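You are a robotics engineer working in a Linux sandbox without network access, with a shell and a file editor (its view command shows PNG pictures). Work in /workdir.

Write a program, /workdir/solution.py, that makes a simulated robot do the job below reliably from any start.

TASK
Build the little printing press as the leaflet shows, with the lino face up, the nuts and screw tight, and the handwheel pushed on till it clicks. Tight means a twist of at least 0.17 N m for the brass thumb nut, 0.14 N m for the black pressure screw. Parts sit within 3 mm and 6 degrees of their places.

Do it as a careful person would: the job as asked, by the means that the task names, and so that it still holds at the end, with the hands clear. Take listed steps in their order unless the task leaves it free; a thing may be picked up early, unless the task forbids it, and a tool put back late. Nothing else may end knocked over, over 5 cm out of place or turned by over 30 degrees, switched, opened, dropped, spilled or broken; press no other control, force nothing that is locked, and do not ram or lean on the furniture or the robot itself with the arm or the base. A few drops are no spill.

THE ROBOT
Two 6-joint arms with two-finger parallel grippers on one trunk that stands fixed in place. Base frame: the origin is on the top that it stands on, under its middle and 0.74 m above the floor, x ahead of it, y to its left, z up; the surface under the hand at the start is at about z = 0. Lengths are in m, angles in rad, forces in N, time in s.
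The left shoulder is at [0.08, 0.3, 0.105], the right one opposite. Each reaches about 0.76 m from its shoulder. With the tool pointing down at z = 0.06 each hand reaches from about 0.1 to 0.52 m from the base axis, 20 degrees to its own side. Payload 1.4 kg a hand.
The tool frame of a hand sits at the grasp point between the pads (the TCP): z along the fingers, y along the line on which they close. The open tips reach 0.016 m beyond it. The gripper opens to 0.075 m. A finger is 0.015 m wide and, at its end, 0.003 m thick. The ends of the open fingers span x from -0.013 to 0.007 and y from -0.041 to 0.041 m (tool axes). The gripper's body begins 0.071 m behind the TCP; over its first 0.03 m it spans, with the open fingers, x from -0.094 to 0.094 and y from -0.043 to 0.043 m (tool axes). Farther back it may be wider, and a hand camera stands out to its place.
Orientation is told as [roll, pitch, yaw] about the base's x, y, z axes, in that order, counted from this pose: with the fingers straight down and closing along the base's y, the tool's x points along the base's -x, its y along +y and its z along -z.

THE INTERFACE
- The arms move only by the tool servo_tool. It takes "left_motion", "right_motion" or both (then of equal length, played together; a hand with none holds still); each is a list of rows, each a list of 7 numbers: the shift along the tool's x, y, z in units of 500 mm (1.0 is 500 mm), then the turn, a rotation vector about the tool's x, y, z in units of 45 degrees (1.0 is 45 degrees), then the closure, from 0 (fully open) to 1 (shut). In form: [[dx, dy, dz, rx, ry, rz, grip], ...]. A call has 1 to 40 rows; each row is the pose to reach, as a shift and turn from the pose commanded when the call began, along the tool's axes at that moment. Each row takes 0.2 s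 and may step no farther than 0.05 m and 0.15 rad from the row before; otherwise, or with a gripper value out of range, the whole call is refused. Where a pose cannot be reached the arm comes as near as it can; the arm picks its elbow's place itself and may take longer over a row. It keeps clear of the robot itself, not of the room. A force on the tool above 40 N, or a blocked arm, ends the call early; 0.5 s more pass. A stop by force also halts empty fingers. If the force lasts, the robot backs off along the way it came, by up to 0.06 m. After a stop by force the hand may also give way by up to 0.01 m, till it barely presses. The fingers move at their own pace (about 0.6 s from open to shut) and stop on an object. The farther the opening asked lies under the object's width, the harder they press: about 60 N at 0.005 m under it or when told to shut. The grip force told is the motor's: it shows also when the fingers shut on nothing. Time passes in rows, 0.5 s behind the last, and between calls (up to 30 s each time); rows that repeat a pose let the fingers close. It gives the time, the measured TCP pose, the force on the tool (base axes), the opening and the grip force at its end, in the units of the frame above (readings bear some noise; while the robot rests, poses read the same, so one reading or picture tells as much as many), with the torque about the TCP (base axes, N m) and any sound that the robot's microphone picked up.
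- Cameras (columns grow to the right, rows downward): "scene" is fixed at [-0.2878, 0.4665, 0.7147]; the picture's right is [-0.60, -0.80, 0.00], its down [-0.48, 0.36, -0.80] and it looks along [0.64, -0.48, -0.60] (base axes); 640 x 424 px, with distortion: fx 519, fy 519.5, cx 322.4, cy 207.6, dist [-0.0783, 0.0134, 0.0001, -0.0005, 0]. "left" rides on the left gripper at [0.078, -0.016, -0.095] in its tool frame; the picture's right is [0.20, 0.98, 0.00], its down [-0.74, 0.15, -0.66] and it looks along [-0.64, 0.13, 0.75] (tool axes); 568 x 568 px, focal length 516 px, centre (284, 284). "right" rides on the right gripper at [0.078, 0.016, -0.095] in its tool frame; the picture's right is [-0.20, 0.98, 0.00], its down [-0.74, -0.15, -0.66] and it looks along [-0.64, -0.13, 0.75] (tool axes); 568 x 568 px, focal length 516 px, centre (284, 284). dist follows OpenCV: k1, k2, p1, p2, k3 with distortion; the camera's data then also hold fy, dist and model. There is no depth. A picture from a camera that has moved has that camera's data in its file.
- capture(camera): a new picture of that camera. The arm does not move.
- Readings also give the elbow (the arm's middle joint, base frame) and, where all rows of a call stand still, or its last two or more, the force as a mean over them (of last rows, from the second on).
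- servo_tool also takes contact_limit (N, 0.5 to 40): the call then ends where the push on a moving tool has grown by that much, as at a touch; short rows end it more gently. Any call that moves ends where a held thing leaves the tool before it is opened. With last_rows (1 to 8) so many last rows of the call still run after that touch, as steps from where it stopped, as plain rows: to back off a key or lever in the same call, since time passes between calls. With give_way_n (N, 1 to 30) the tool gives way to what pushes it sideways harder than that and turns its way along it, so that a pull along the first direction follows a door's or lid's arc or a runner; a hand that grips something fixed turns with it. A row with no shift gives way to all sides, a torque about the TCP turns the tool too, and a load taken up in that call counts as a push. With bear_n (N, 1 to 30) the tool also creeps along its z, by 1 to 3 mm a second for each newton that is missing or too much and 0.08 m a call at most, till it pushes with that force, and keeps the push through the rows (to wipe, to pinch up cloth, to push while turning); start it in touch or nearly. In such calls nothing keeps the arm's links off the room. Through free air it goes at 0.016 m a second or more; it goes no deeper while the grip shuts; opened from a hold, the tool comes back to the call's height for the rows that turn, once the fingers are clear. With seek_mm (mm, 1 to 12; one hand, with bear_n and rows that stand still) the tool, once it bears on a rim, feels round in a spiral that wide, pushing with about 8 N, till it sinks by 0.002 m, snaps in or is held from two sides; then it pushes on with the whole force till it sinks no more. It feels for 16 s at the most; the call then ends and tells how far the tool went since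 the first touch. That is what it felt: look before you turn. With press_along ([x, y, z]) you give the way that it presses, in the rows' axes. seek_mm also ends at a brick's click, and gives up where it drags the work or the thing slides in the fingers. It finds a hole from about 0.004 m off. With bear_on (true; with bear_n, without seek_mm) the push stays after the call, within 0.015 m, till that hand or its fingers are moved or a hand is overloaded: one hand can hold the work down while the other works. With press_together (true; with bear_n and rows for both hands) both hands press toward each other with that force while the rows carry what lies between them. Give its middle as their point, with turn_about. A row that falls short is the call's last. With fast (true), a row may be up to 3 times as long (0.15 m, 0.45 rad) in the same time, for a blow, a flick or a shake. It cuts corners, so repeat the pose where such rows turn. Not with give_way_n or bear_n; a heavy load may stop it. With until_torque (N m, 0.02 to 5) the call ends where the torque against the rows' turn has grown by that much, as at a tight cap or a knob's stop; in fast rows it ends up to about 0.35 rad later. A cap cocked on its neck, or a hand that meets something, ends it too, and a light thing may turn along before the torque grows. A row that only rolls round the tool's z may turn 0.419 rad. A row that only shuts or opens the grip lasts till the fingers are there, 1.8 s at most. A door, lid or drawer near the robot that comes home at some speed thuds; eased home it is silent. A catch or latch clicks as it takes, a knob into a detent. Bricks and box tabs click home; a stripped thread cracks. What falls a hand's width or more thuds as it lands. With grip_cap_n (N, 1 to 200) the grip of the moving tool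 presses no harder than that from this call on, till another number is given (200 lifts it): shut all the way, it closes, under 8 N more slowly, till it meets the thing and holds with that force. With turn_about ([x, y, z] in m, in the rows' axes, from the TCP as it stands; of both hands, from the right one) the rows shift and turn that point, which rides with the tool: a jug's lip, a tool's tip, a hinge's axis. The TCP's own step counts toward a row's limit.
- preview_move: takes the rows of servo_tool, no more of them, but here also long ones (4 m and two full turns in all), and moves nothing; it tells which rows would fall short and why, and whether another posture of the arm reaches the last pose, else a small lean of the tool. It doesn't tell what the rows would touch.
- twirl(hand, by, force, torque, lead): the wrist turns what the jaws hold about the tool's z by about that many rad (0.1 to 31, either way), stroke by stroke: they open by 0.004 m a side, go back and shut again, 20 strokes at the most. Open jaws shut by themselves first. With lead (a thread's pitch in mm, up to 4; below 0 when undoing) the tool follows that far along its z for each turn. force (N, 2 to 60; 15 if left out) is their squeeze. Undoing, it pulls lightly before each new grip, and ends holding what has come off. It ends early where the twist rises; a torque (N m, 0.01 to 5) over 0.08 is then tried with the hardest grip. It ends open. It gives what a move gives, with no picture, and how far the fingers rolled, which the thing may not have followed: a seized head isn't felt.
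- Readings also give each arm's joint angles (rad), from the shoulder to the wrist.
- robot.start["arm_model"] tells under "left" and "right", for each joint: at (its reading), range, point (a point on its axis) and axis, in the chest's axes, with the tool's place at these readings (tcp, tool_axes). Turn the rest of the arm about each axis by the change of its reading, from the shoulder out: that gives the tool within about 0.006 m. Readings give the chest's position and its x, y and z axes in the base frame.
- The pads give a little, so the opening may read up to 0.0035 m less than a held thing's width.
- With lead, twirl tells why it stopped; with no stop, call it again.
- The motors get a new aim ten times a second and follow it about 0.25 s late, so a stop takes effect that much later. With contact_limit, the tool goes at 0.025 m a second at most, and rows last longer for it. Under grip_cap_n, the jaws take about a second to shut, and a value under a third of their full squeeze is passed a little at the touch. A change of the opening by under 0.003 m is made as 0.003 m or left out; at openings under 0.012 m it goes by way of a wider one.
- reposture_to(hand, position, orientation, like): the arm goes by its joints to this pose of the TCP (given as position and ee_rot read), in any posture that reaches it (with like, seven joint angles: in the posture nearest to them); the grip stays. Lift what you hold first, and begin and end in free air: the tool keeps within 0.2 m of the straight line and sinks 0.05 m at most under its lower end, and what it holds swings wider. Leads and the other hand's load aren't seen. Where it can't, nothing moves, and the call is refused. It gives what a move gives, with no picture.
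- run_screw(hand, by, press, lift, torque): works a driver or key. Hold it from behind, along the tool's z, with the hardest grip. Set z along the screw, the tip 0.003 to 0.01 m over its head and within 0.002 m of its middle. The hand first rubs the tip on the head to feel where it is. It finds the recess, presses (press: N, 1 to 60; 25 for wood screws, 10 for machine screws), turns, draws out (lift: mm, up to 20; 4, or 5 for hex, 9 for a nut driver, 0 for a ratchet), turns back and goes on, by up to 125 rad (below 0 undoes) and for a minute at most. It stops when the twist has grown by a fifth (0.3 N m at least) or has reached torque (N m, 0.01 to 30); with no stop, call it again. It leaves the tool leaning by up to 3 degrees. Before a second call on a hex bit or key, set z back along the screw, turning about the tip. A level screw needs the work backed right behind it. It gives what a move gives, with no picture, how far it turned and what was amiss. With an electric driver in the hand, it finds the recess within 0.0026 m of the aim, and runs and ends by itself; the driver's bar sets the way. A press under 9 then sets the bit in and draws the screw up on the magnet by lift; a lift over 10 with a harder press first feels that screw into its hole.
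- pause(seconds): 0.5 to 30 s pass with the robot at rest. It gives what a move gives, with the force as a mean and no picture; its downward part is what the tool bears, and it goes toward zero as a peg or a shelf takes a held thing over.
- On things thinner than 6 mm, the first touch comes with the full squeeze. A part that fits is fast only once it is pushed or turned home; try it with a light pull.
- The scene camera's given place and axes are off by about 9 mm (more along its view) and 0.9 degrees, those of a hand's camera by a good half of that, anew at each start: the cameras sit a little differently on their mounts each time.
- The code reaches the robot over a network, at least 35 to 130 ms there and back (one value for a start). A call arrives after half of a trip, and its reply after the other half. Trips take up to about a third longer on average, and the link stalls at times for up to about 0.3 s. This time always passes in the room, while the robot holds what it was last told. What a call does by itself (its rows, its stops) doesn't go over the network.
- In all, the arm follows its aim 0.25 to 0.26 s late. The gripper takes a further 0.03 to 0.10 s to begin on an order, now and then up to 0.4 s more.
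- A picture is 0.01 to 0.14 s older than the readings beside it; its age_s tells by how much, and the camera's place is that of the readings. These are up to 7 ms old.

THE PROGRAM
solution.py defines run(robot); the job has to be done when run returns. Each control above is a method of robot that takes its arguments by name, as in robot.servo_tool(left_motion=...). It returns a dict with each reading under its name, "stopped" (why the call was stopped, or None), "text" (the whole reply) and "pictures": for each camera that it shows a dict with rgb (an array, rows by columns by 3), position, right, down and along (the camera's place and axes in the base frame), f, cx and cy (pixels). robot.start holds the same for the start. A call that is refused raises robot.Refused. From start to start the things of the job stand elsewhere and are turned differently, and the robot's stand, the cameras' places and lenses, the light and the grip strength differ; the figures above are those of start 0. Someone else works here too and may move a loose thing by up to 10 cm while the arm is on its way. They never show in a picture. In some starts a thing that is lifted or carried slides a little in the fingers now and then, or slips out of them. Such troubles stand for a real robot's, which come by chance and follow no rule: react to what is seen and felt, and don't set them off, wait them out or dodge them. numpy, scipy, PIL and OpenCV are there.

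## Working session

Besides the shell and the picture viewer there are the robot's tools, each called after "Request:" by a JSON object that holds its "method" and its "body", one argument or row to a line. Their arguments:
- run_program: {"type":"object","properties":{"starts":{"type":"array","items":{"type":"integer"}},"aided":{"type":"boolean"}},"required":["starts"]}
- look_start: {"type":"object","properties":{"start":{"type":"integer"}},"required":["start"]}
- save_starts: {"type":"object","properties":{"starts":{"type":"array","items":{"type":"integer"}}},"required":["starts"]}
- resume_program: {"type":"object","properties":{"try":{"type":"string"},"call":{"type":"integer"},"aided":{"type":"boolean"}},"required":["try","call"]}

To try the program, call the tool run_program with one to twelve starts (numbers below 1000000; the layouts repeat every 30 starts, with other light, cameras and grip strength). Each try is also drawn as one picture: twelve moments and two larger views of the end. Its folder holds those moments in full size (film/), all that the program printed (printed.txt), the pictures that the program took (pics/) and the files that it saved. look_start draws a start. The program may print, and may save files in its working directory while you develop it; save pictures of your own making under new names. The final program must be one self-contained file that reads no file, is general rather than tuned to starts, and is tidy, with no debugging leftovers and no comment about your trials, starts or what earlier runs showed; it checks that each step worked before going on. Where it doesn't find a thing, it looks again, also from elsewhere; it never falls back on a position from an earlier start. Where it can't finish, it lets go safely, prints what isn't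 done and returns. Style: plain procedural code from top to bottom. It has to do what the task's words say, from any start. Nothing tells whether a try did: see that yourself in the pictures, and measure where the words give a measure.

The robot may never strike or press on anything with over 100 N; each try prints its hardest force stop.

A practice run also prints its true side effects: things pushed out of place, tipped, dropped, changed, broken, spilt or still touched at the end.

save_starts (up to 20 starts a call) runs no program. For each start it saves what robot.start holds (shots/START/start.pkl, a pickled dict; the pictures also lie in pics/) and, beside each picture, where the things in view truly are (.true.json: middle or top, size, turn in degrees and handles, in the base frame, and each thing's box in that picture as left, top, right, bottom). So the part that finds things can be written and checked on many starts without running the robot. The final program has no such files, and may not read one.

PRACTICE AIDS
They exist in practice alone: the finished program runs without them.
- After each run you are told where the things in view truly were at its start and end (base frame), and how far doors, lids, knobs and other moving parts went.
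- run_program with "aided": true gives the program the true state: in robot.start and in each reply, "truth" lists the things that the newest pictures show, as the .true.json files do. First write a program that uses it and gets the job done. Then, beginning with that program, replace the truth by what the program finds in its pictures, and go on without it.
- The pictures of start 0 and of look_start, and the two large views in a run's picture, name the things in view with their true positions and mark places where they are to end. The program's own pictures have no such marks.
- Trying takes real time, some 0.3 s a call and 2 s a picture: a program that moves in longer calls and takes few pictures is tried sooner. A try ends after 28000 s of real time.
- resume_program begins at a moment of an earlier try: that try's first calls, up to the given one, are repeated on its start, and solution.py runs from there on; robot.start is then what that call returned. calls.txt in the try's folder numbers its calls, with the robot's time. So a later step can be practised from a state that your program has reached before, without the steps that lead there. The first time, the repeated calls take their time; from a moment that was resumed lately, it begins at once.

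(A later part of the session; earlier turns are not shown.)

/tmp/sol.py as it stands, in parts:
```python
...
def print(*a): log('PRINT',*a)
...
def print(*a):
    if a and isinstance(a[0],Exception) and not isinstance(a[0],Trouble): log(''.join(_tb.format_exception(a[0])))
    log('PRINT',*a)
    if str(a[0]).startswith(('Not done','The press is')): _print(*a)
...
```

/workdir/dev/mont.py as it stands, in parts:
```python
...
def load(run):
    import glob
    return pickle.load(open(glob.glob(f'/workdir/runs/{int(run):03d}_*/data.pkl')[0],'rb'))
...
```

Request:
{"method": "run_program", "body": {
  "starts": [124,125,126,135,136,137,139,141,142,145],
  "aided": true
}}

```text
start 124: the program ran to its end; ended at 3094 s after 1156 calls; force stops 0; side effects: none; picture: runs/036_start124/film.png
truly, at the start (base frame, m): bronze fork bearing middle [0.146, 0.19, 0.019], turned 100.0 degrees; black pressure block middle [0.448, 0.198, 0.014], turned -23.0 degrees; bronze fork bearing middle [0.121, 0.11, 0.018], turned 121.0 degrees; black pressure block middle [0.424, 0.084, 0.014], turned 103.0 degrees; steel roller middle [0.21, -0.237, 0.026], turned 159.0 degrees; press bed middle [0.34, 0.27, 0.021], turned -90.0 degrees; lino block middle [0.212, 0.172, 0.013], turned 86.0 degrees; black rubber roller middle [0.3, -0.225, 0.026], turned 174.0 degrees; steel yoke middle [0.35, 0.135, 0.021], turned -90.0 degrees; green bridge plate middle [0.441, -0.192, 0.018], turned 95.0 degrees; brass thumb nut middle [0.419, -0.344, 0.013], turned -56.0 degrees; brass thumb nut middle [0.391, -0.398, 0.013], turned -177.0 degrees; black pressure screw middle [0.42, 0.135, 0.03], turned -90.0 degrees; red handwheel middle [0.276, -0.342, 0.034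], turned -180.0 degrees; press frame middle [0.33, -0.03, 0.079], turned -90.0 degrees; blue postcard pack middle [0.612, -0.46, 0.011], turned -93.0 degrees
truly, at the end (base frame, m): bronze fork bearing middle [0.33, -0.071, 0.046], turned -91.0 degrees; black pressure block middle [0.33, -0.071, 0.106], turned -90.0 degrees; bronze fork bearing middle [0.331, 0.011, 0.046], turned -90.0 degrees; black pressure block middle [0.331, 0.011, 0.106], turned 90.0 degrees; steel roller middle [0.33, -0.041, 0.042], turned 179.0 degrees; press bed middle [0.331, -0.03, 0.061], turned -91.0 degrees; lino block middle [0.331, -0.03, 0.068], turned -91.0 degrees; black rubber roller middle [0.33, -0.03, 0.088], turned -180.0 degrees; steel yoke middle [0.331, -0.03, 0.119], turned -90.0 degrees; green bridge plate middle [0.331, -0.031, 0.135], turned 90.0 degrees; brass thumb nut middle [0.349, -0.071, 0.145], turned -87.0 degrees; brass thumb nut middle [0.312, 0.011, 0.145], turned -163.0 degrees; black pressure screw middle [0.331, -0.031, 0.149], turned -86.0 degrees; red handwheel middle [0.329, -0.102, 0.042], turned 179.0 degrees; folded red t-shirt middle [0.25, -0.565, 0.031], turned -89.0 degrees; folded red t-shirt middle [0.26, -0.561, 0.01], turned -91.0 degrees
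The press is built.
real 6021 s cpu 299 s calls 1156

start 125: the program ran to its end; ended at 2818 s after 1101 calls; force stops 0; side effects: none; picture: runs/036_start125/film.png
truly, at the start (base frame, m): bronze fork bearing middle [0.142, 0.048, 0.018], turned 67.0 degrees; black pressure block middle [0.33, 0.065, 0.014], turned -90.0 degrees; bronze fork bearing middle [0.22, 0.014, 0.024], turned 16.0 degrees; black pressure block middle [0.359, -0.039, 0.014], turned 159.0 degrees; steel roller middle [0.26, -0.337, 0.026], turned 152.0 degrees; press bed middle [0.39, 0.17, 0.021], turned -90.0 degrees; black rubber roller middle [0.35, -0.325, 0.026], turned 174.0 degrees; steel yoke middle [0.4, 0.035, 0.021], turned -90.0 degrees; green bridge plate middle [0.42, -0.301, 0.021], turned 89.0 degrees; brass thumb nut middle [0.48, -0.506, 0.013], turned -174.0 degrees; brass thumb nut middle [0.405, -0.457, 0.013], turned -7.0 degrees; black pressure screw middle [0.498, 0.143, 0.021], turned -18.0 degrees; red handwheel middle [0.326, -0.442, 0.034], turned -180.0 degrees; press frame middle [0.38, -0.13, 0.079], turned -90.0 degrees; press parts board middle [0.36, -0.13, 0.015], turned -90.0 degrees; press leaflet middle [0.625, -0.112, 0.133], turned -90.0 degrees
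truly, at the end (base frame, m): bronze fork bearing middle [0.38, -0.171, 0.046], turned -91.0 degrees; black pressure block middle [0.381, -0.089, 0.106], turned -91.0 degrees; bronze fork bearing middle [0.381, -0.089, 0.046], turned -90.0 degrees; steel roller middle [0.38, -0.141, 0.042], turned 101.0 degrees; press bed middle [0.381, -0.13, 0.061], turned -90.0 degrees; lino block middle [0.382, -0.13, 0.068], turned 90.0 degrees; black rubber roller middle [0.381, -0.13, 0.088], turned 0.0 degrees; steel yoke middle [0.38, -0.13, 0.119], turned -90.0 degrees; green bridge plate middle [0.381, -0.131, 0.135], turned 90.0 degrees; brass thumb nut middle [0.362, -0.089, 0.145], turned -145.0 degrees; brass thumb nut middle [0.399, -0.171, 0.145], turned 55.0 degrees; black pressure screw middle [0.381, -0.131, 0.149], turned -96.0 degrees; red handwheel middle [0.38, -0.202, 0.042], turned 180.0 degrees; folded red t-shirt middle [0.3, -0.665, 0.031], turned -89.0 degrees; folded red t-shirt middle [0.31, -0.661, 0.01], turned -91.0 degrees; press frame middle [0.381, -0.13, 0.079], turned -90.0 degrees
The press is built.
real 5384 s cpu 340 s calls 1101

start 126: the program ran to its end; ended at 2600 s after 991 calls; force stops 0; side effects: none; picture: runs/036_start126/film.png
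truly, at the start (base frame, m): bronze fork bearing middle [0.258, 0.113, 0.024], turned -132.0 degrees; black pressure block middle [0.456, 0.225, 0.014], turned -87.0 degrees; bronze fork bearing middle [0.144, 0.274, 0.02], turned 115.0 degrees; black pressure block middle [0.269, 0.033, 0.014], turned -22.0 degrees; steel roller middle [0.21, -0.287, 0.026], turned 155.0 degrees; press bed middle [0.34, 0.22, 0.021], turned -90.0 degrees; lino block middle [0.163, 0.201, 0.013], turned 144.0 degrees; black rubber roller middle [0.3, -0.275, 0.026], turned 175.0 degrees; steel yoke middle [0.35, 0.085, 0.021], turned -90.0 degrees; green bridge plate middle [0.388, -0.289, 0.023], turned -49.0 degrees; brass thumb nut middle [0.333, -0.383, 0.013], turned 23.0 degrees; brass thumb nut middle [0.406, -0.419, 0.013], turned -167.0 degrees; black pressure screw middle [0.42, 0.153, 0.021], turned 151.0 degrees; red handwheel middle [0.276, -0.392, 0.034], turned -180.0 degrees; press frame middle [0.33, -0.08, 0.079], turned -90.0 degrees; press parts board middle [0.31, -0.08, 0.015], turned -90.0 degrees
truly, at the end (base frame, m): black pressure block middle [0.329, -0.119, 0.106], turned -90.0 degrees; bronze fork bearing middle [0.329, -0.12, 0.046], turned 89.0 degrees; black pressure block middle [0.329, -0.037, 0.106], turned -90.0 degrees; press bed middle [0.33, -0.079, 0.061], turned -90.0 degrees; lino block middle [0.329, -0.079, 0.068], turned -90.0 degrees; black rubber roller middle [0.329, -0.078, 0.088], turned -179.0 degrees; steel yoke middle [0.329, -0.078, 0.119], turned -90.0 degrees; green bridge plate middle [0.329, -0.079, 0.135], turned 90.0 degrees; brass thumb nut middle [0.348, -0.119, 0.145], turned 46.0 degrees; brass thumb nut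 middle [0.311, -0.037, 0.145], turned -108.0 degrees; black pressure screw middle [0.329, -0.079, 0.149], turned 106.0 degrees; red handwheel middle [0.328, -0.151, 0.042], turned 179.0 degrees; folded red t-shirt middle [0.25, -0.615, 0.031], turned -89.0 degrees; folded red t-shirt middle [0.26, -0.611, 0.01], turned -91.0 degrees; press frame middle [0.329, -0.078, 0.079], turned -90.0 degrees; press parts board middle [0.31, -0.079, 0.015], turned -90.0 degrees
The press is built.
real 5117 s cpu 297 s calls 991

start 135: the program ran to its end; ended at 2870 s after 1103 calls; force stops 0; side effects: none; picture: runs/036_start135/film.png
truly, at the start (base frame, m): bronze fork bearing middle [0.194, 0.2, 0.018], turned 79.0 degrees; black pressure block middle [0.439, 0.064, 0.014], turned 18.0 degrees; bronze fork bearing middle [0.16, 0.125, 0.018], turned 151.0 degrees; black pressure block middle [0.508, -0.093, 0.014], turned -70.0 degrees; steel roller middle [0.26, -0.337, 0.026], turned 157.0 degrees; press bed middle [0.39, 0.17, 0.021], turned -90.0 degrees; black rubber roller middle [0.35, -0.325, 0.026], turned 175.0 degrees; steel yoke middle [0.4, 0.035, 0.021], turned -90.0 degrees; green bridge plate middle [0.517, -0.37, 0.016], turned -179.0 degrees; brass thumb nut middle [0.455, -0.503, 0.013], turned -135.0 degrees; brass thumb nut middle [0.405, -0.446, 0.013], turned -104.0 degrees; black pressure screw middle [0.495, 0.086, 0.021], turned -102.0 degrees; red handwheel middle [0.326, -0.442, 0.034], turned -180.0 degrees; press frame middle [0.38, -0.13, 0.079], turned -90.0 degrees; press parts board middle [0.36, -0.13, 0.015], turned -90.0 degrees; blue relief ink can middle [0.562, 0.53, 0.027], turned -90.0 degrees
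truly, at the end (base frame, m): bronze fork bearing middle [0.38, -0.089, 0.046], turned -90.0 degrees; black pressure block middle [0.38, -0.089, 0.106], turned -90.0 degrees; press bed middle [0.379, -0.13, 0.061], turned -90.0 degrees; lino block middle [0.38, -0.13, 0.068], turned -90.0 degrees; black rubber roller middle [0.38, -0.13, 0.088], turned 180.0 degrees; steel yoke middle [0.38, -0.13, 0.119], turned -90.0 degrees; green bridge plate middle [0.38, -0.13, 0.135], turned -90.0 degrees; brass thumb nut middle [0.398, -0.171, 0.145], turned -42.0 degrees; brass thumb nut middle [0.361, -0.089, 0.145], turned -63.0 degrees; black pressure screw middle [0.38, -0.13, 0.149], turned 147.0 degrees; red handwheel middle [0.379, -0.202, 0.042], turned 179.0 degrees; folded red t-shirt middle [0.3, -0.665, 0.031], turned -89.0 degrees; folded red t-shirt middle [0.31, -0.661, 0.01], turned -91.0 degrees; press frame middle [0.38, -0.13, 0.079], turned -90.0 degrees; press parts board middle [0.36, -0.13, 0.015], turned -90.0 degrees; blue relief ink can middle [0.562, 0.53, 0.027], turned -90.0 degrees
The press is built.
real 5609 s cpu 335 s calls 1103

start 136: the program ran to its end; ended at 2883 s after 1131 calls; force stops 0; side effects: none; picture: runs/036_start136/film.png
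truly, at the start (base frame, m): bronze fork bearing middle [0.253, 0.0, 0.024], turned 114.0 degrees; black pressure block middle [0.348, 0.143, 0.014], turned 96.0 degrees; bronze fork bearing middle [0.239, 0.309, 0.024], turned 68.0 degrees; black pressure block middle [0.33, 0.095, 0.014], turned -90.0 degrees; steel roller middle [0.26, -0.237, 0.026], turned 157.0 degrees; press bed middle [0.39, 0.27, 0.021], turned -90.0 degrees; lino block middle [0.153, 0.149, 0.007], turned 20.0 degrees; black rubber roller middle [0.35, -0.225, 0.026], turned 178.0 degrees; steel yoke middle [0.4, 0.135, 0.021], turned -90.0 degrees; green bridge plate middle [0.526, -0.243, 0.012], turned 13.0 degrees; brass thumb nut middle [0.524, -0.352, 0.007], turned 130.0 degrees; brass thumb nut middle [0.479, -0.365, 0.013], turned 171.0 degrees; black pressure screw middle [0.503, 0.164, 0.021], turned 70.0 degrees; red handwheel middle [0.326, -0.342, 0.034], turned -180.0 degrees; press frame middle [0.38, -0.03, 0.079], turned -90.0 degrees; press parts board middle [0.36, -0.03, 0.015], turned -90.0 degrees
truly, at the end (base frame, m): bronze fork bearing middle [0.381, 0.011, 0.046], turned 90.0 degrees; black pressure block middle [0.381, 0.011, 0.106], turned 90.0 degrees; bronze fork bearing middle [0.38, -0.071, 0.046], turned 90.0 degrees; black pressure block middle [0.38, -0.071, 0.106], turned -90.0 degrees; steel roller middle [0.38, -0.041, 0.042], turned 179.0 degrees; press bed middle [0.381, -0.03, 0.061], turned -90.0 degrees; lino block middle [0.381, -0.03, 0.068], turned -90.0 degrees; black rubber roller middle [0.38, -0.03, 0.088], turned -1.0 degrees; steel yoke middle [0.38, -0.03, 0.119], turned -90.0 degrees; green bridge plate middle [0.381, -0.03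, 0.135], turned 89.0 degrees; brass thumb nut middle [0.362, 0.011, 0.145], turned 167.0 degrees; brass thumb nut middle [0.398, -0.071, 0.145], turned -168.0 degrees; black pressure screw middle [0.381, -0.03, 0.149], turned 137.0 degrees; folded red t-shirt middle [0.3, -0.565, 0.031], turned -89.0 degrees; folded red t-shirt middle [0.31, -0.561, 0.01], turned -91.0 degrees; blue relief ink can middle [0.562, 0.63, 0.027], turned -90.0 degrees
The press is built.
real 5528 s cpu 340 s calls 1131

start 137: the program ran to its end; ended at 2847 s after 1084 calls; force stops 0; side effects: none; picture: runs/036_start137/film.png
truly, at the start (base frame, m): bronze fork bearing middle [0.223, 0.11, 0.024], turned -79.0 degrees; black pressure block middle [0.469, 0.242, 0.014], turned -81.0 degrees; bronze fork bearing middle [0.135, 0.198, 0.018], turned 34.0 degrees; black pressure block middle [0.472, -0.074, 0.014], turned 81.0 degrees; steel roller middle [0.26, -0.187, 0.026], turned 149.0 degrees; press bed middle [0.39, 0.32, 0.021], turned -90.0 degrees; lino block middle [0.248, 0.025, 0.013], turned 122.0 degrees; black rubber roller middle [0.35, -0.175, 0.026], turned 173.0 degrees; steel yoke middle [0.4, 0.185, 0.021], turned -90.0 degrees; green bridge plate middle [0.43, -0.125, 0.019], turned -1.0 degrees; brass thumb nut middle [0.516, -0.337, 0.01], turned -60.0 degrees; brass thumb nut middle [0.401, -0.316, 0.013], turned 81.0 degrees; black pressure screw middle [0.315, 0.196, 0.021], turned -140.0 degrees; red handwheel middle [0.326, -0.292, 0.034], turned -180.0 degrees; folded red t-shirt middle [0.3, -0.515, 0.031], turned -89.0 degrees; folded red t-shirt middle [0.31, -0.511, 0.01], turned -91.0 degrees
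truly, at the end (base frame, m): bronze fork bearing middle [0.38, -0.021, 0.046], turned -91.0 degrees; black pressure block middle [0.381, 0.061, 0.106], turned -90.0 degrees; bronze fork bearing middle [0.381, 0.061, 0.046], turned -90.0 degrees; black pressure block middle [0.38, -0.021, 0.106], turned 90.0 degrees; steel roller middle [0.38, 0.009, 0.042], turned 168.0 degrees; press bed middle [0.38, 0.02, 0.061], turned -90.0 degrees; lino block middle [0.38, 0.021, 0.068], turned 90.0 degrees; black rubber roller middle [0.38, 0.021, 0.088], turned 180.0 degrees; steel yoke middle [0.38, 0.02, 0.119], turned -90.0 degrees; green bridge plate middle [0.381, 0.021, 0.135], turned -90.0 degrees; brass thumb nut middle [0.399, -0.021, 0.145], turned -13.0 degrees; brass thumb nut middle [0.362, 0.061, 0.145], turned 122.0 degrees; black pressure screw middle [0.381, 0.021, 0.149], turned 135.0 degrees; red handwheel middle [0.379, -0.052, 0.042], turned 179.0 degrees; folded red t-shirt middle [0.3, -0.515, 0.031], turned -89.0 degrees; folded red t-shirt middle [0.31, -0.511, 0.01], turned -91.0 degrees
The press is built.
real 5644 s cpu 318 s calls 1084

start 139: the program ran to its end; ended at 3007 s after 1156 calls; force stops 0; side effects: none; picture: runs/036_start139/film.png
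truly, at the start (base frame, m): bronze fork bearing middle [0.183, 0.055, 0.009], turned 163.0 degrees; black pressure block middle [0.333, 0.15, 0.014], turned 101.0 degrees; bronze fork bearing middle [0.231, 0.133, 0.024], turned -84.0 degrees; black pressure block middle [0.417, -0.147, 0.014], turned 45.0 degrees; steel roller middle [0.26, -0.237, 0.026], turned 152.0 degrees; press bed middle [0.39, 0.27, 0.021], turned -90.0 degrees; lino block middle [0.138, 0.231, 0.007], turned -176.0 degrees; black rubber roller middle [0.35, -0.225, 0.026], turned 171.0 degrees; steel yoke middle [0.4, 0.135, 0.021], turned -90.0 degrees; green bridge plate middle [0.536, -0.311, 0.011], turned -44.0 degrees; brass thumb nut middle [0.434, -0.409, 0.013], turned 21.0 degrees; brass thumb nut middle [0.389, -0.339, 0.013], turned 142.0 degrees; black pressure screw middle [0.506, 0.169, 0.015], turned 162.0 degrees; red handwheel middle [0.326, -0.342, 0.034], turned -180.0 degrees; press frame middle [0.38, -0.03, 0.079], turned -90.0 degrees; press parts board middle [0.36, -0.03, 0.015], turned -90.0 degrees
truly, at the end (base frame, m): bronze fork bearing middle [0.38, -0.071, 0.046], turned 89.0 degrees; black pressure block middle [0.381, -0.071, 0.106], turned 90.0 degrees; bronze fork bearing middle [0.381, 0.011, 0.046], turned -90.0 degrees; black pressure block middle [0.381, 0.011, 0.106], turned 90.0 degrees; steel roller middle [0.38, -0.041, 0.042], turned 106.0 degrees; press bed middle [0.381, -0.03, 0.061], turned -90.0 degrees; lino block middle [0.381, -0.03, 0.068], turned 90.0 degrees; black rubber roller middle [0.381, -0.031, 0.088], turned 1.0 degrees; steel yoke middle [0.38, -0.03, 0.119], turned -90.0 degrees; green bridge plate middle [0.381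, -0.031, 0.135], turned 89.0 degrees; brass thumb nut middle [0.399, -0.071, 0.145], turned 60.0 degrees; brass thumb nut middle [0.362, 0.011, 0.145], turned 174.0 degrees; black pressure screw middle [0.381, -0.031, 0.149], turned 132.0 degrees; red handwheel middle [0.38, -0.102, 0.042], turned 179.0 degrees; folded red t-shirt middle [0.3, -0.565, 0.031], turned -89.0 degrees; folded red t-shirt middle [0.31, -0.561, 0.01], turned -91.0 degrees
The press is built.
real 5666 s cpu 339 s calls 1156

start 141: the program ran to its end; ended at 3314 s after 1354 calls; force stops 0; side effects: none; picture: runs/036_start141/film.png
truly, at the start (base frame, m): bronze fork bearing middle [0.179, -0.11, 0.014], turned 102.0 degrees; black pressure block middle [0.33, 0.115, 0.014], turned -90.0 degrees; bronze fork bearing middle [0.155, 0.253, 0.018], turned -56.0 degrees; black pressure block middle [0.497, -0.009, 0.014], turned -23.0 degrees; steel roller middle [0.26, -0.287, 0.026], turned 157.0 degrees; press bed middle [0.39, 0.22, 0.021], turned -90.0 degrees; lino block middle [0.13, 0.113, 0.007], turned 13.0 degrees; black rubber roller middle [0.35, -0.275, 0.026], turned 172.0 degrees; steel yoke middle [0.4, 0.085, 0.021], turned -90.0 degrees; green bridge plate middle [0.467, -0.282, 0.023], turned -69.0 degrees; brass thumb nut middle [0.483, -0.448, 0.013], turned -61.0 degrees; brass thumb nut middle [0.387, -0.384, 0.013], turned -142.0 degrees; black pressure screw middle [0.496, 0.105, 0.021], turned -66.0 degrees; red handwheel middle [0.326, -0.392, 0.034], turned -180.0 degrees; press frame middle [0.38, -0.08, 0.079], turned -90.0 degrees; press parts board middle [0.36, -0.08, 0.015], turned -90.0 degrees
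truly, at the end (base frame, m): bronze fork bearing middle [0.379, -0.039, 0.046], turned -90.0 degrees; press bed middle [0.38, -0.08, 0.061], turned -90.0 degrees; lino block middle [0.381, -0.08, 0.068], turned -90.0 degrees; black rubber roller middle [0.379, -0.08, 0.088], turned 178.0 degrees; green bridge plate middle [0.38, -0.08, 0.135], turned 90.0 degrees; brass thumb nut middle [0.398, -0.122, 0.145], turned 35.0 degrees; brass thumb nut middle [0.361, -0.039, 0.145], turned -130.0 degrees; black pressure screw middle [0.38, -0.08, 0.149], turned 139.0 degrees; red handwheel middle [0.379, -0.153, 0.042], turned 0.0 degrees; folded red t-shirt middle [0.3, -0.615, 0.031], turned -89.0 degrees; folded red t-shirt middle [0.31, -0.611, 0.01], turned -91.0 degrees; press frame middle [0.379, -0.08, 0.079], turned -90.0 degrees; press parts board middle [0.36, -0.08, 0.015], turned -90.0 degrees; blue relief ink can middle [0.562, 0.58, 0.027], turned -90.0 degrees
The press is built.
real 6200 s cpu 388 s calls 1354

start 142: the program ran to its end; ended at 2918 s after 1098 calls; force stops 0; side effects: none; picture: runs/036_start142/film.png
truly, at the start (base frame, m): bronze fork bearing middle [0.056, 0.151, 0.018], turned -89.0 degrees; black pressure block middle [0.285, 0.16, 0.014], turned -149.0 degrees; bronze fork bearing middle [0.23, 0.087, 0.024], turned -23.0 degrees; black pressure block middle [0.448, -0.029, 0.014], turned -155.0 degrees; steel roller middle [0.21, -0.287, 0.026], turned 157.0 degrees; press bed middle [0.34, 0.22, 0.021], turned -90.0 degrees; lino block middle [0.147, -0.006, 0.011], turned 140.0 degrees; black rubber roller middle [0.3, -0.275, 0.026], turned 173.0 degrees; steel yoke middle [0.35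, 0.085, 0.021], turned -90.0 degrees; green bridge plate middle [0.441, -0.348, 0.013], turned 12.0 degrees; brass thumb nut middle [0.468, -0.452, 0.008], turned 26.0 degrees; brass thumb nut middle [0.353, -0.392, 0.013], turned 18.0 degrees; black pressure screw middle [0.449, 0.116, 0.021], turned 57.0 degrees; red handwheel middle [0.276, -0.392, 0.034], turned -180.0 degrees; press frame middle [0.33, -0.08, 0.079], turned -90.0 degrees; press parts board middle [0.31, -0.08, 0.015], turned -90.0 degrees
truly, at the end (base frame, m): bronze fork bearing middle [0.331, -0.039, 0.046], turned -90.0 degrees; black pressure block middle [0.331, -0.039, 0.106], turned 90.0 degrees; press bed middle [0.331, -0.08, 0.061], turned -90.0 degrees; lino block middle [0.331, -0.08, 0.068], turned -90.0 degrees; black rubber roller middle [0.33, -0.08, 0.088], turned -3.0 degrees; green bridge plate middle [0.33, -0.08, 0.135], turned 90.0 degrees; brass thumb nut middle [0.312, -0.039, 0.145], turned 78.0 degrees; brass thumb nut middle [0.349, -0.121, 0.145], turned 7.0 degrees; black pressure screw middle [0.33, -0.08, 0.149], turned 121.0 degrees; red handwheel middle [0.33, -0.152, 0.042], turned 180.0 degrees; folded red t-shirt middle [0.25, -0.615, 0.031], turned -89.0 degrees; folded red t-shirt middle [0.26, -0.611, 0.01], turned -91.0 degrees; blue relief ink can middle [0.512, 0.58, 0.027], turned -90.0 degrees; press frame middle [0.33, -0.08, 0.079], turned -90.0 degrees; press parts board middle [0.31, -0.08, 0.015], turned -90.0 degrees; blue postcard pack middle [0.612, -0.51, 0.011], turned -93.0 degrees
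The press is built.
real 5780 s cpu 361 s calls 1098

start 145: the program ran to its end; ended at 2741 s after 1066 calls; force stops 0; side effects: none; picture: runs/036_start145/film.png
truly, at the start (base frame, m): bronze fork bearing middle [0.187, 0.193, 0.018], turned 50.0 degrees; black pressure block middle [0.357, 0.277, 0.014], turned -115.0 degrees; bronze fork bearing middle [0.258, 0.058, 0.024], turned -34.0 degrees; steel roller middle [0.26, -0.137, 0.026], turned 153.0 degrees; press bed middle [0.39, 0.37, 0.021], turned -90.0 degrees; lino block middle [0.308, 0.196, 0.013], turned 135.0 degrees; steel yoke middle [0.4, 0.235, 0.021], turned -90.0 degrees; green bridge plate middle [0.53, -0.228, 0.012], turned -29.0 degrees; brass thumb nut middle [0.382, -0.248, 0.013], turned 167.0 degrees; brass thumb nut middle [0.472, -0.306, 0.013], turned -150.0 degrees; black pressure screw middle [0.489, 0.255, 0.021], turned -136.0 degrees; red handwheel middle [0.326, -0.242, 0.034], turned -180.0 degrees; folded red t-shirt middle [0.3, -0.465, 0.031], turned -89.0 degrees; folded red t-shirt middle [0.31, -0.461, 0.01], turned -91.0 degrees; press frame middle [0.38, 0.07, 0.079], turned -90.0 degrees; press parts board middle [0.36, 0.07, 0.015], turned -90.0 degrees
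truly, at the end (base frame, m): bronze fork bearing middle [0.38, 0.029, 0.046], turned -91.0 degrees; black pressure block middle [0.38, 0.111, 0.106], turned -90.0 degrees; bronze fork bearing middle [0.381, 0.111, 0.046], turned 89.0 degrees; black pressure block middle [0.38, 0.029, 0.106], turned -90.0 degrees; steel roller middle [0.38, 0.058, 0.042], turned -1.0 degrees; press bed middle [0.38, 0.07, 0.061], turned -90.0 degrees; lino block middle [0.38, 0.07, 0.068], turned 90.0 degrees; black rubber roller middle [0.38, 0.07, 0.088], turned 179.0 degrees; steel yoke middle [0.38, 0.07, 0.119], turned -90.0 degrees; green bridge plate middle [0.381, 0.07, 0.135], turned 90.0 degrees; brass thumb nut middle [0.398, 0.029, 0.145], turned -146.0 degrees; brass thumb nut middle [0.362, 0.111, 0.145], turned -102.0 degrees; black pressure screw middle [0.381, 0.07, 0.149], turned 134.0 degrees; red handwheel middle [0.379, -0.003, 0.042], turned 179.0 degrees; folded red t-shirt middle [0.3, -0.465, 0.031], turned -89.0 degrees; folded red t-shirt middle [0.31, -0.461, 0.01], turned -91.0 degrees
The press is built.
real 5435 s cpu 316 s calls 1066
```

```bash
cd /workdir; for d in runs/036_start*; do echo "== ${d#runs/}: $(grep -a 'PRINT' $d/log.txt | grep -av 'press is built' | sed 's/PRINT //; s/the //' | tr '\n' ';' | cut -c1-600) | stops: $(grep -a STOPPED $d/log.txt | grep -av torque | cut -c1-70 | tr '\n' ';') | sounds: $(grep -a SOUND $d/log.txt | sed 's/ SOUND.*heard://' | cut -c1-30 | tr '\n' ';') | falses: $(grep -a 'seat .* False' $d/log.txt | cut -d' ' -f1,3 | tr '\n' ';') creeps $(grep -ac creep $d/log.txt)"; done
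```

```text
== 036_start124: 445 there is no way to take nut; | stops: 657 STOPPED stopped in row 12 (left hand): the held thing left the too;664 STOPPED stopped in row 18 (left hand): the held thing left the too;671 STOPPED stopped in row 13 (left hand): the held thing left the too;678 STOPPED stopped in row 17 (left hand): the held thing left the too;685 STOPPED stopped in row 21 (left hand): the held thing left the too;686 STOPPED stopped in row 1 (left hand): the held thing left the tool;692 STOPPED stopped in row 21 (left hand): the held thing left the too;699 STOPPED stopped in row 21 (left hand): the held thing left the too;706 STOPPED stopped in row 19 (left hand): the held thing left the too; | sounds: 1143 snap']; | falses:  creeps 0
== 036_start125:  | stops:  | sounds: 1090 snap']; | falses:  creeps 5
== 036_start126:  | stops:  | sounds: 979 snap']; | falses: 280 lino; creeps 0
== 036_start135: 238 left arm finds no free way;393 there is no way to take block;399 there is no way to take block;467 yoke does not sit well in the fingers; | stops: 682 STOPPED stopped in row 14 (right hand): the held thing left the to; | sounds: 1091 snap']; | falses:  creeps 8
== 036_start136:  | stops:  | sounds: 1119 snap']; | falses: 283 lino; creeps 17
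== 036_start137:  | stops:  | sounds: 1072 snap']; | falses:  creeps 0
== 036_start139:  | stops:  | sounds: 1144 snap']; | falses:  creeps 0
== 036_start141: 245 lino is not where it was seen;284 lino does not sit in its place; | stops:  | sounds: 1342 snap']; | falses: 326 lino;347 bed;395 bed;481 bed;1035 bed; creeps 50
== 036_start142:  | stops: 844 STOPPED stopped in row 17 (right hand): the held thing left the to; | sounds: 1086 snap']; | falses:  creeps 0
== 036_start145: 818 fingers do not get round the screw; | stops:  | sounds: 1054 snap']; | falses:  creeps 0
```

```bash
cd /workdir/dev; W=130 ./lg 036:141 236 560 "plan|PRINT|seat|poke|creep|sunk|checkpoint" | cut -c1-110 | head -75;  W=130 ./lg 036:141 1000 1354 "PRINT|seat bed|poke|creep" | cut -c1-110 | head -30; python - <<'EOF'
import pickle,numpy as np
C=pickle.load(open('/workdir/runs/036_start141/calls.pkl','rb'));last={}
for n,(name,kw,res) in enumerate(C,1):
    for t in res.get('truth') or []:
        if t['name'] in('press bed','press frame') and n>200:
            c=(np.array(t['centre'])*1000).round().tolist()
            if c!=last.get(t['name']): print(n,t['name'][6:],c[:2],end=' | ');last[t['name']]=c
EOF
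```

```text
237 seat bed True 0.95/0.56/0.89 [1 -0.2 50.4 0.4 -0 0] 
237 checkpoint s3 sim 640 real 1307
240 plan lino right cost 1.5 w 44 [-29.1 0 17.7 0 135 -0] 0
245 PRINT the lino is not where it was seen
254 plan lino right cost 1.4 w 44 [-29.1 0 17.7 0 135 -0] 0
280 sunk [0.6 1.1 0.8]
284 seat lino True 0.85/0.65/0.85 [-19.3 -0.1 59.1 -0.4 8.1 0.4] [2.5 1.6 0.5]
284 PRINT the lino does not sit in its place
287 plan lino right cost 2.4 w 44 [-29.7 0 16.7 0 127.5 -0] 0
317 sunk [1.6 0.5 1]
326 seat lino False 0.97/1.00/0.98 [-10.7 0.7 59.4 0.6 6.9 0.1] [2 -0.2 -0]
326 poke right 12.255968905185513 [-53.1 -1.6 75.1] [0.9 0.1 -0.5]
337 seat lino True 0.94/0.36/0.92 [1.4 0.1 55.3 -0.1 -0.1 0] [1 -0.2 -0.1]
337 checkpoint s4 sim 878 real 1706
347 seat bed False 0.95/0.45/0.86 [1.8 0.1 50.4 -0.2 0.1 -0.1] 
347 poke right 2.5505791709495926 [82.9 -11.3 66.5] [-0.2 0.7 -0.7]
359 creep -4.0 short 2.1 [6.3 0.4 -0.3]
361 creep -2.7 short 2.3 [3.2 -0.4 -4.5]
363 creep -1.3 short 2.3 [1.7 0.6 -4.2]
365 creep 0.0 short 2.3 [1.8 -0.5 -4.5]
367 creep 1.4 short 2.0 [1.2 0.6 -4]
369 creep 2.6 short 2.3 [1.4 -0.1 -4.3]
371 creep 4.0 short 2.0 [0.6 0.8 -3.9]
373 creep 5.2 short 2.3 [0.7 0.5 -4.1]
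375 creep 6.6 short 2.0 [0.5 0.5 -4]
377 creep 7.8 short 1.9 [0.3 0.6 -4.1]
379 creep 9.0 short 1.9 [0.1 0.7 -4]
381 creep 10.1 short 2.0 [0.1 0.7 -4.1]
395 seat bed False 0.91/0.47/0.92 [1.8 0.3 50.5 -0.3 0.2 -0.8] 
395 poke right 2.531686769372185 [81.8 -11 67.2] [-0.1 0.6 -0.8]
407 creep -4.0 short 2.2 [6.5 0.4 2.1]
409 creep -2.7 short 2.2 [4.1 0.5 -5.4]
411 creep -1.4 short 2.2 [3.8 -0.8 -5.5]
413 creep -0.0 short 2.1 [3.3 0.7 -5.1]
415 creep 1.2 short 2.1 [3.1 0.2 -5.1]
417 creep 2.5 short 2.2 [3 0.8 -5.1]
419 creep 3.8 short 2.1 [2.5 0.5 -5]
421 creep 5.0 short 2.1 [2.3 0.6 -5]
423 creep 6.3 short 2.4 [2.1 0.6 -5]
425 creep 7.7 short 1.9 [2 0.6 -5.1]
427 creep 8.8 short 1.9 [1.9 0.8 -4.9]
429 creep 10.0 short 2.4 [1.8 0.7 -4.9]
437 seat bed True 0.94/0.50/0.62 [1.5 0.2 50.5 -0.5 0.1 -0.1] 
437 poke right 2.1963944907651265 [82.8 -11.6 66.2] [-0.2 0.7 -0.7]
449 creep -4.0 short 2.2 [6.3 -0 0.6]
451 creep -2.7 short 2.3 [2.9 -0.8 -5.2]
453 creep -1.3 short 2.2 [1.4 0.2 -4.5]
455 creep 0.1 short 2.3 [1.6 -0.3 -4.4]
457 creep 1.5 short 2.3 [1.3 0.3 -4.2]
459 creep 2.8 short 2.3 [1 0 -4.2]
461 creep 4.2 short 2.2 [0.7 0.1 -4.2]
463 creep 5.5 short 2.2 [0.4 0.3 -4.6]
465 creep 6.9 short 2.2 [0.4 0.2 -4.2]
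467 creep 8.2 short 2.3 [0.3 0.3 -4.4]
469 creep 9.6 short 2.2 [0.1 0.5 -4.3]
481 seat bed False 0.89/0.48/0.94 [1.8 0.2 50.4 -0.1 0.1 -0.2] 
483 plan rubber roller right cost 2.0 w 28 [-2.1 3.6 7.7 -111.4 105.7 7.3] 0
518 sunk [1 1 5]
522 seat rubber roller True 0.91/0.61/0.95 [0.2 -0.1 82.1 0.1 -0 -0.1] 
522 checkpoint s5 sim 1207 real 2320
525 plan block right cost 1.9 w 18 [-10.4 -0 19.9 0 157.5 -0] 0
555 sunk [0.4 0.6 0.7]
559 seat block True 0.76/0.81/0.87 [0.5 41 92.3 -0.2 0.1 -0] 
559 checkpoint s6 sim 1292 real 2465
1035 seat bed False 0.95/0.44/0.84 [1.9 0.2 50.4 -0.1 0.1 -0.1] 
1035 poke left 2.598720937516643 [83.9 11.5 66.5] [-0.2 -0.7 -0.6]
1047 creep -4.0 short 2.3 [5.6 0.2 -1.1]
1049 creep -2.6 short 2.4 [3.4 -0 -2]
1051 creep -1.2 short 2.3 [2 -0.6 -2.1]
1053 creep 0.3 short 2.2 [0.5 0.5 -2.1]
1055 creep 1.6 short 2.2 [0.1 0.4 -1.7]
1057 creep 2.9 short 2.1 [-0.5 0.6 -1.5]
1059 creep 4.2 short 2.1 [-0.6 0.7 -0.7]
1061 creep 5.4 short 2.0 [-0.9 0.5 -0.4]
1063 creep 6.6 short 2.0 [-1 0.4 -0.5]
1065 creep 7.8 short 2.0 [-1.1 0.4 -0.8]
1067 creep 9.0 short 1.9 [-1.2 0.4 -0.6]
1069 creep 10.2 short 1.7 [-1.5 0.3 -0.4]
1082 seat bed True 0.93/0.46/0.83 [1.3 0.3 50.4 -0.2 0.1 -0.4] 
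1082 poke right 1.9945959219433373 [82.3 -9.8 68] [-0.1 0.6 -0.8]
1094 creep -4.0 short 1.5 [6.4 0.5 -1.1]
1096 creep -3.1 short 1.5 [3 -0.2 -4.9]
1098 creep -2.2 short -8.5 [-0.2 -1 -3.4]
1104 seat bed True 0.91/0.47/0.58 [0.9 0.2 50.4 -0.3 0.1 -0.2] 
1327 poke left 0 [1.7 49.8 146.7] [0.2 -0.4 -0.9]
1353 seat bed True 0.92/0.46/0.56 [1.1 -0 50.6 0.2 0.1 -0.3] 
1354 PRINT The press is built.
201 bed [390.0, 220.0] | 201 frame [380.0, -80.0] | 210 bed [380.0, 223.0] | 212 bed [375.0, -78.0] | 213 bed [378.0, -79.0] | 219 bed [378.0, -79.0] | 224 bed [380.0, -80.0] | 227 bed [380.0, -79.0] | 228 bed [377.0, -79.0] | 229 bed [380.0, -80.0] | 230 bed [381.0, -80.0] | 232 bed [381.0, -80.0] | 317 bed [382.0, -80.0] | 380 bed [381.0, -80.0] | 426 frame [379.0, -80.0] | 1070 bed [380.0, -80.0] | 1336 frame [379.0, -81.0] | 1346 frame [379.0, -80.0] | 
```

```bash
cd /workdir/dev; W=170 ./lg 036:124 625 790 "turning|stroke|seat|STOPPED" | sed 's/STOPPED stopped in//; s/; the comm.*//' | cut -c1-150 | head -50; W=170 ./lg 036:142 835 850 "stroke|STOPPED" | cut -c1-170; W=130 ./lg 036:135 228 243 "plan|PRINT|seat|poke|creep";  W=130 ./lg 036:135 388 480 "plan|PRINT|examine|held"
```

```text
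629 stroke 0 False 2.21 h 1.7 [5.5 7.7 -0.7] F [-5.3 2.1 -0.7] T [5 -1 23] w 20.9 g 12
636 stroke 0 False 2.21 h 1.6 [6.6 8.7 -0.5] F [-4.9 3.6 -0.9] T [3 1 17] w 20.9 g 12
643 stroke 0 False 2.21 h 1.8 [7.2 9.7 -0.4] F [-7.4 4.2 -0.3] T [-4 -9 22] w 20.9 g 12
650 stroke 0 False 2.21 h 1.8 [6.5 9.6 -0.7] F [-5 3.1 0.2] T [7 -4 16] w 20.9 g 11
657  row 12 (left hand): the held thing left the tool
657 stroke 0 False 1.27 h 1.5 [9.8 -6.9 3.6] F [-0.1 -2.7 0.1] T [-6 -3 10] w 4.3 g 0
664  row 18 (left hand): the held thing left the tool
664 stroke 0 False 1.86 h 1.3 [3.8 -8.7 5.6] F [0.3 -0.1 0.5] T [-1 0 -1] w 0.7 g 0
671  row 13 (left hand): the held thing left the tool
671 stroke 0 False 1.38 h 1.4 [7.4 -7 4.4] F [-1.7 -1.6 -0.7] T [-3 -5 3] w 0.0 g 36
678  row 17 (left hand): the held thing left the tool
678 stroke 0 False 1.77 h 1.6 [3.9 -10.1 4.4] F [-1.3 -3 1.6] T [-2 -5 10] w 0.0 g 7
685  row 21 (left hand): the held thing left the tool
685 stroke 0 False 2.24 h 1.5 [-3.1 -9.2 3.7] F [-0.7 0.1 -0.6] T [-1 4 -3] w 0.0 g 28
686  row 1 (left hand): the held thing left the tool
692  row 21 (left hand): the held thing left the tool
692 stroke 0 False 2.19 h 1.7 [-0.3 -10 2.4] F [-1.3 -0.9 0.1] T [-3 -4 12] w 0.0 g 2
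699  row 21 (left hand): the held thing left the tool
699 stroke 0 False 2.16 h 1.3 [-0.3 -10.5 1.3] F [0.7 -1.3 0] T [-2 1 2] w 0.0 g 46
706  row 19 (left hand): the held thing left the tool
706 stroke 0 False 1.95 h 1.1 [1.6 -12 1.9] F [1.5 -0.4 0.7] T [3 2 2] w 0.0 g 46
713  row 3 (left hand): the torque grew by the amount asked
713 stroke 0 True 0.15 h 0.9 [-0.6 0.8 -0.3] F [-2 3.8 -0.2] T [-9 -4 -10] w 20.8 g 16
720  row 6 (left hand): the torque grew by the amount asked
720 stroke 1 True 0.20 h 1.5 [0.4 1.2 -0.1] F [0.4 0.8 0.6] T [-10 -2 -7] w 20.2 g 60
727  row 6 (left hand): the torque grew by the amount asked
727 stroke 2 True 0.21 h 1.2 [1.5 1.6 -0.4] F [-0.4 0.3 -0.3] T [1 -4 -6] w 20.2 g 60
732 seat nut True 0.95/1.00/0.93 [-18.7 41 132.3 0.1 -0.1 -0] 
766 seat nut True 0.94/1.00/0.72 [18.5 -41 138.3 -0.1 0 -0] 
766 turning right lean 30 span 120
774 stroke 0 False 2.08 h 6.2 [-3.5 3 -0.3] F [-3.9 -6.7 -0.1] T [13 2 6] w 20.8 g 16
781 stroke 0 False 2.09 h 5.2 [-2.9 2.1 0.2] F [-3 -4.7 -0.2] T [0 4 8] w 20.8 g 12
788 stroke 0 False 2.08 h 5.2 [-3.3 2.3 -0.2] F [-0.7 -2.1 -0.4] T [-6 5 9] w 20.9 g 12
837 stroke 0 False 2.35 h 0.2 [-1.6 2.8 -0.6] F [0.4 -1.2 -0.2] T [-1 4 8] w 21.0 g 14
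844 STOPPED stopped in row 17 (right hand): the held thing left the tool; the commanded pose is now the measured one
844 stroke 0 False 1.82 h -0.9 [11.3 -0.3 2.7] F [1.4 0.6 0.7] T [-3 -8 5] w 0.0 g 0
229 seat bed True 0.83/0.54/0.58 [0.5 -0 50.6 -0.6 -0 -0.1] 
231 plan lino left cost 2.3 w 44 [-29.7 -0 16.7 0 127.5 -0] 0
238 PRINT the left arm finds no free way
240 plan lino left cost 3.0 w 44 [-26.7 0 19.7 170.4 -0 57.9] 0
393 examine block 1.34 0.99/1.00/0.70 [129.1 35.2 -1.5 0.1 0.1 19.6]
393 PRINT there is no way to take the block
396 examine block 0.00 0.60/1.00/0.53 [206.9 14.1 13.9 -1.8 -1.5 74.4]
396 examine block 0.00 0.00/0.00/0.00 [-8.6 35.3 26.4 76.8 -60.9 80.9]
396 examine block 0.00 0.00/0.00/0.00 [2.2 12.2 9.5 120.3 -21.2 112.4]
399 examine block 1.32 0.94/1.00/0.95 [128.2 36.1 -2.5 -0 -0.1 19.8]
399 PRINT there is no way to take the block
403 examine block 0.00 0.00/0.00/0.03 [-26.9 -137.6 36.3 -149.5 -98.7 5.5]
403 examine block 0.00 0.00/0.00/0.15 [-6.8 -70.7 66.2 147.7 92.9 -8.1]
403 examine block 0.00 0.47/0.87/0.17 [86.5 21 30.6 10.5 -91.4 16.2]
407 examine block 1.26 0.93/1.00/0.97 [127.3 37.3 -1.9 0.1 -0.2 19.9]
407 plan block left cost inf w 28 [0 7.1 24.1 100.8 100.8 -41.8] 60
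417 held 0.91/0.85/0.69 [-0.1 6.1 25.2 101.1 100.4 -41.6]
427 examine block 1.42 0.98/1.00/1.00 [-146.3 -27.4 0.6 1 0.3 2.4]
427 plan block right cost 1.7 w 18 [-9.3 0 20.4 0 165 -0] 0
436 held 0.89/0.53/0.55 [-8.9 0.1 19.7 -0.2 164.8 -0.1]
458 examine yoke 1.43 0.90/1.00/1.00 [19 165 8.8 -0.6 0.1 179.9]
458 plan yoke left cost 4.0 w 28 [-0 0.1 17.1 -100.8 100.8 41.8] 0
467 held 0.84/0.78/0.72 [-0.1 2 17.9 -100.1 101.1 42.1]
467 PRINT the yoke does not sit well in the fingers
476 examine yoke 1.41 0.89/1.00/0.98 [-117.1 142.3 2.2 -1.4 0.5 -177.4]
476 plan yoke right cost 1.5 w 28 [-0 4.3 18.3 119.3 119.3 -15.7] 0
```

```bash
cd /workdir; ls src dev; wc -l src/*.py; diff -rq src /tmp/src_036 && echo same; ls -d tries/* 2>/dev/null | tail -3; ls
```

```text
dev:
b1.py
b2.py
ba.pkl
ba.py
ba2.pkl
ba3.pkl
c1.py
c2.py
c3.py
c4.py
c5.py
cl.py
cp1.py
cp2.py
cp3.py
cp4.py
d5.py
ds.py
dv.py
e2.py
ea.py
eb.py
ed.py
ev.py
f1.py
f2.py
f3.py
f4.py
f5.py
f6.py
fake.py
fh.py
fk.py
fp.pkl
fp2.pkl
g1.py
g2.py
g3.py
gp.pkl
gp2.pkl
h1.py
h2.py
hist.py
k2.py
kin.py
l1.py
l2.py
l3.py
lay.py
lg
lib0.py
m1.py
m2.py
m3.py
mb.py
mem.py
mk.py
models0.py
mont.py
mv.py
nfit.py
nolead.py
o3.py
ov.py
ov2.py
p1.py
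p10.py
p11.py
p12.py
p2.py
p3.py
p4.py
p5.py
p9.py
pm.py
poses9.pkl
q1.py
q2.py
q3.py
q4.py
q5.py
q6.py
q7.py
r.py
rec.py
refus.py
rv.py
s5.py
seed.pkl
sfit.py
sm
spy.py
st.py
stop10.py
stop3.py
sv.py
t1.pkl
t1.py
t2.py
t3.py
t3_0.pkl
t3_1.pkl
t4.py
t5.py
tr.py
v9.pkl
views9.pkl
vis0.py
w.py
w2.py
w3.py
w4.py
w5.py
wf.py
why.py
x1.py
x2.py
x3.py
x4.py
x6.py
x7.py
y1.py
y2.py
y3.py
y4.py
y5.py
y6.py
y7.py
y8.py
y9.py
z1.py
zoom.py

src:
a_geometry.py
b_shapes.py
c_vision.py
c_with_search.py
d_arms.py
e_motion.py
f_looking.py
g_finding.py
h_planning.py
i_handling.py
j_screwing.py
j_wheel.py
k_job.py
z_run.py
   223 src/a_geometry.py
   190 src/b_shapes.py
   162 src/c_vision.py
   142 src/c_with_search.py
   150 src/d_arms.py
   232 src/e_motion.py
   227 src/f_looking.py
   208 src/g_finding.py
   212 src/h_planning.py
   442 src/i_handling.py
    71 src/j_screwing.py
    48 src/j_wheel.py
    66 src/k_job.py
    41 src/z_run.py
  2414 total
same
dev
pics
runs
shots
solution.py
src
start0
tools_ls.py
```

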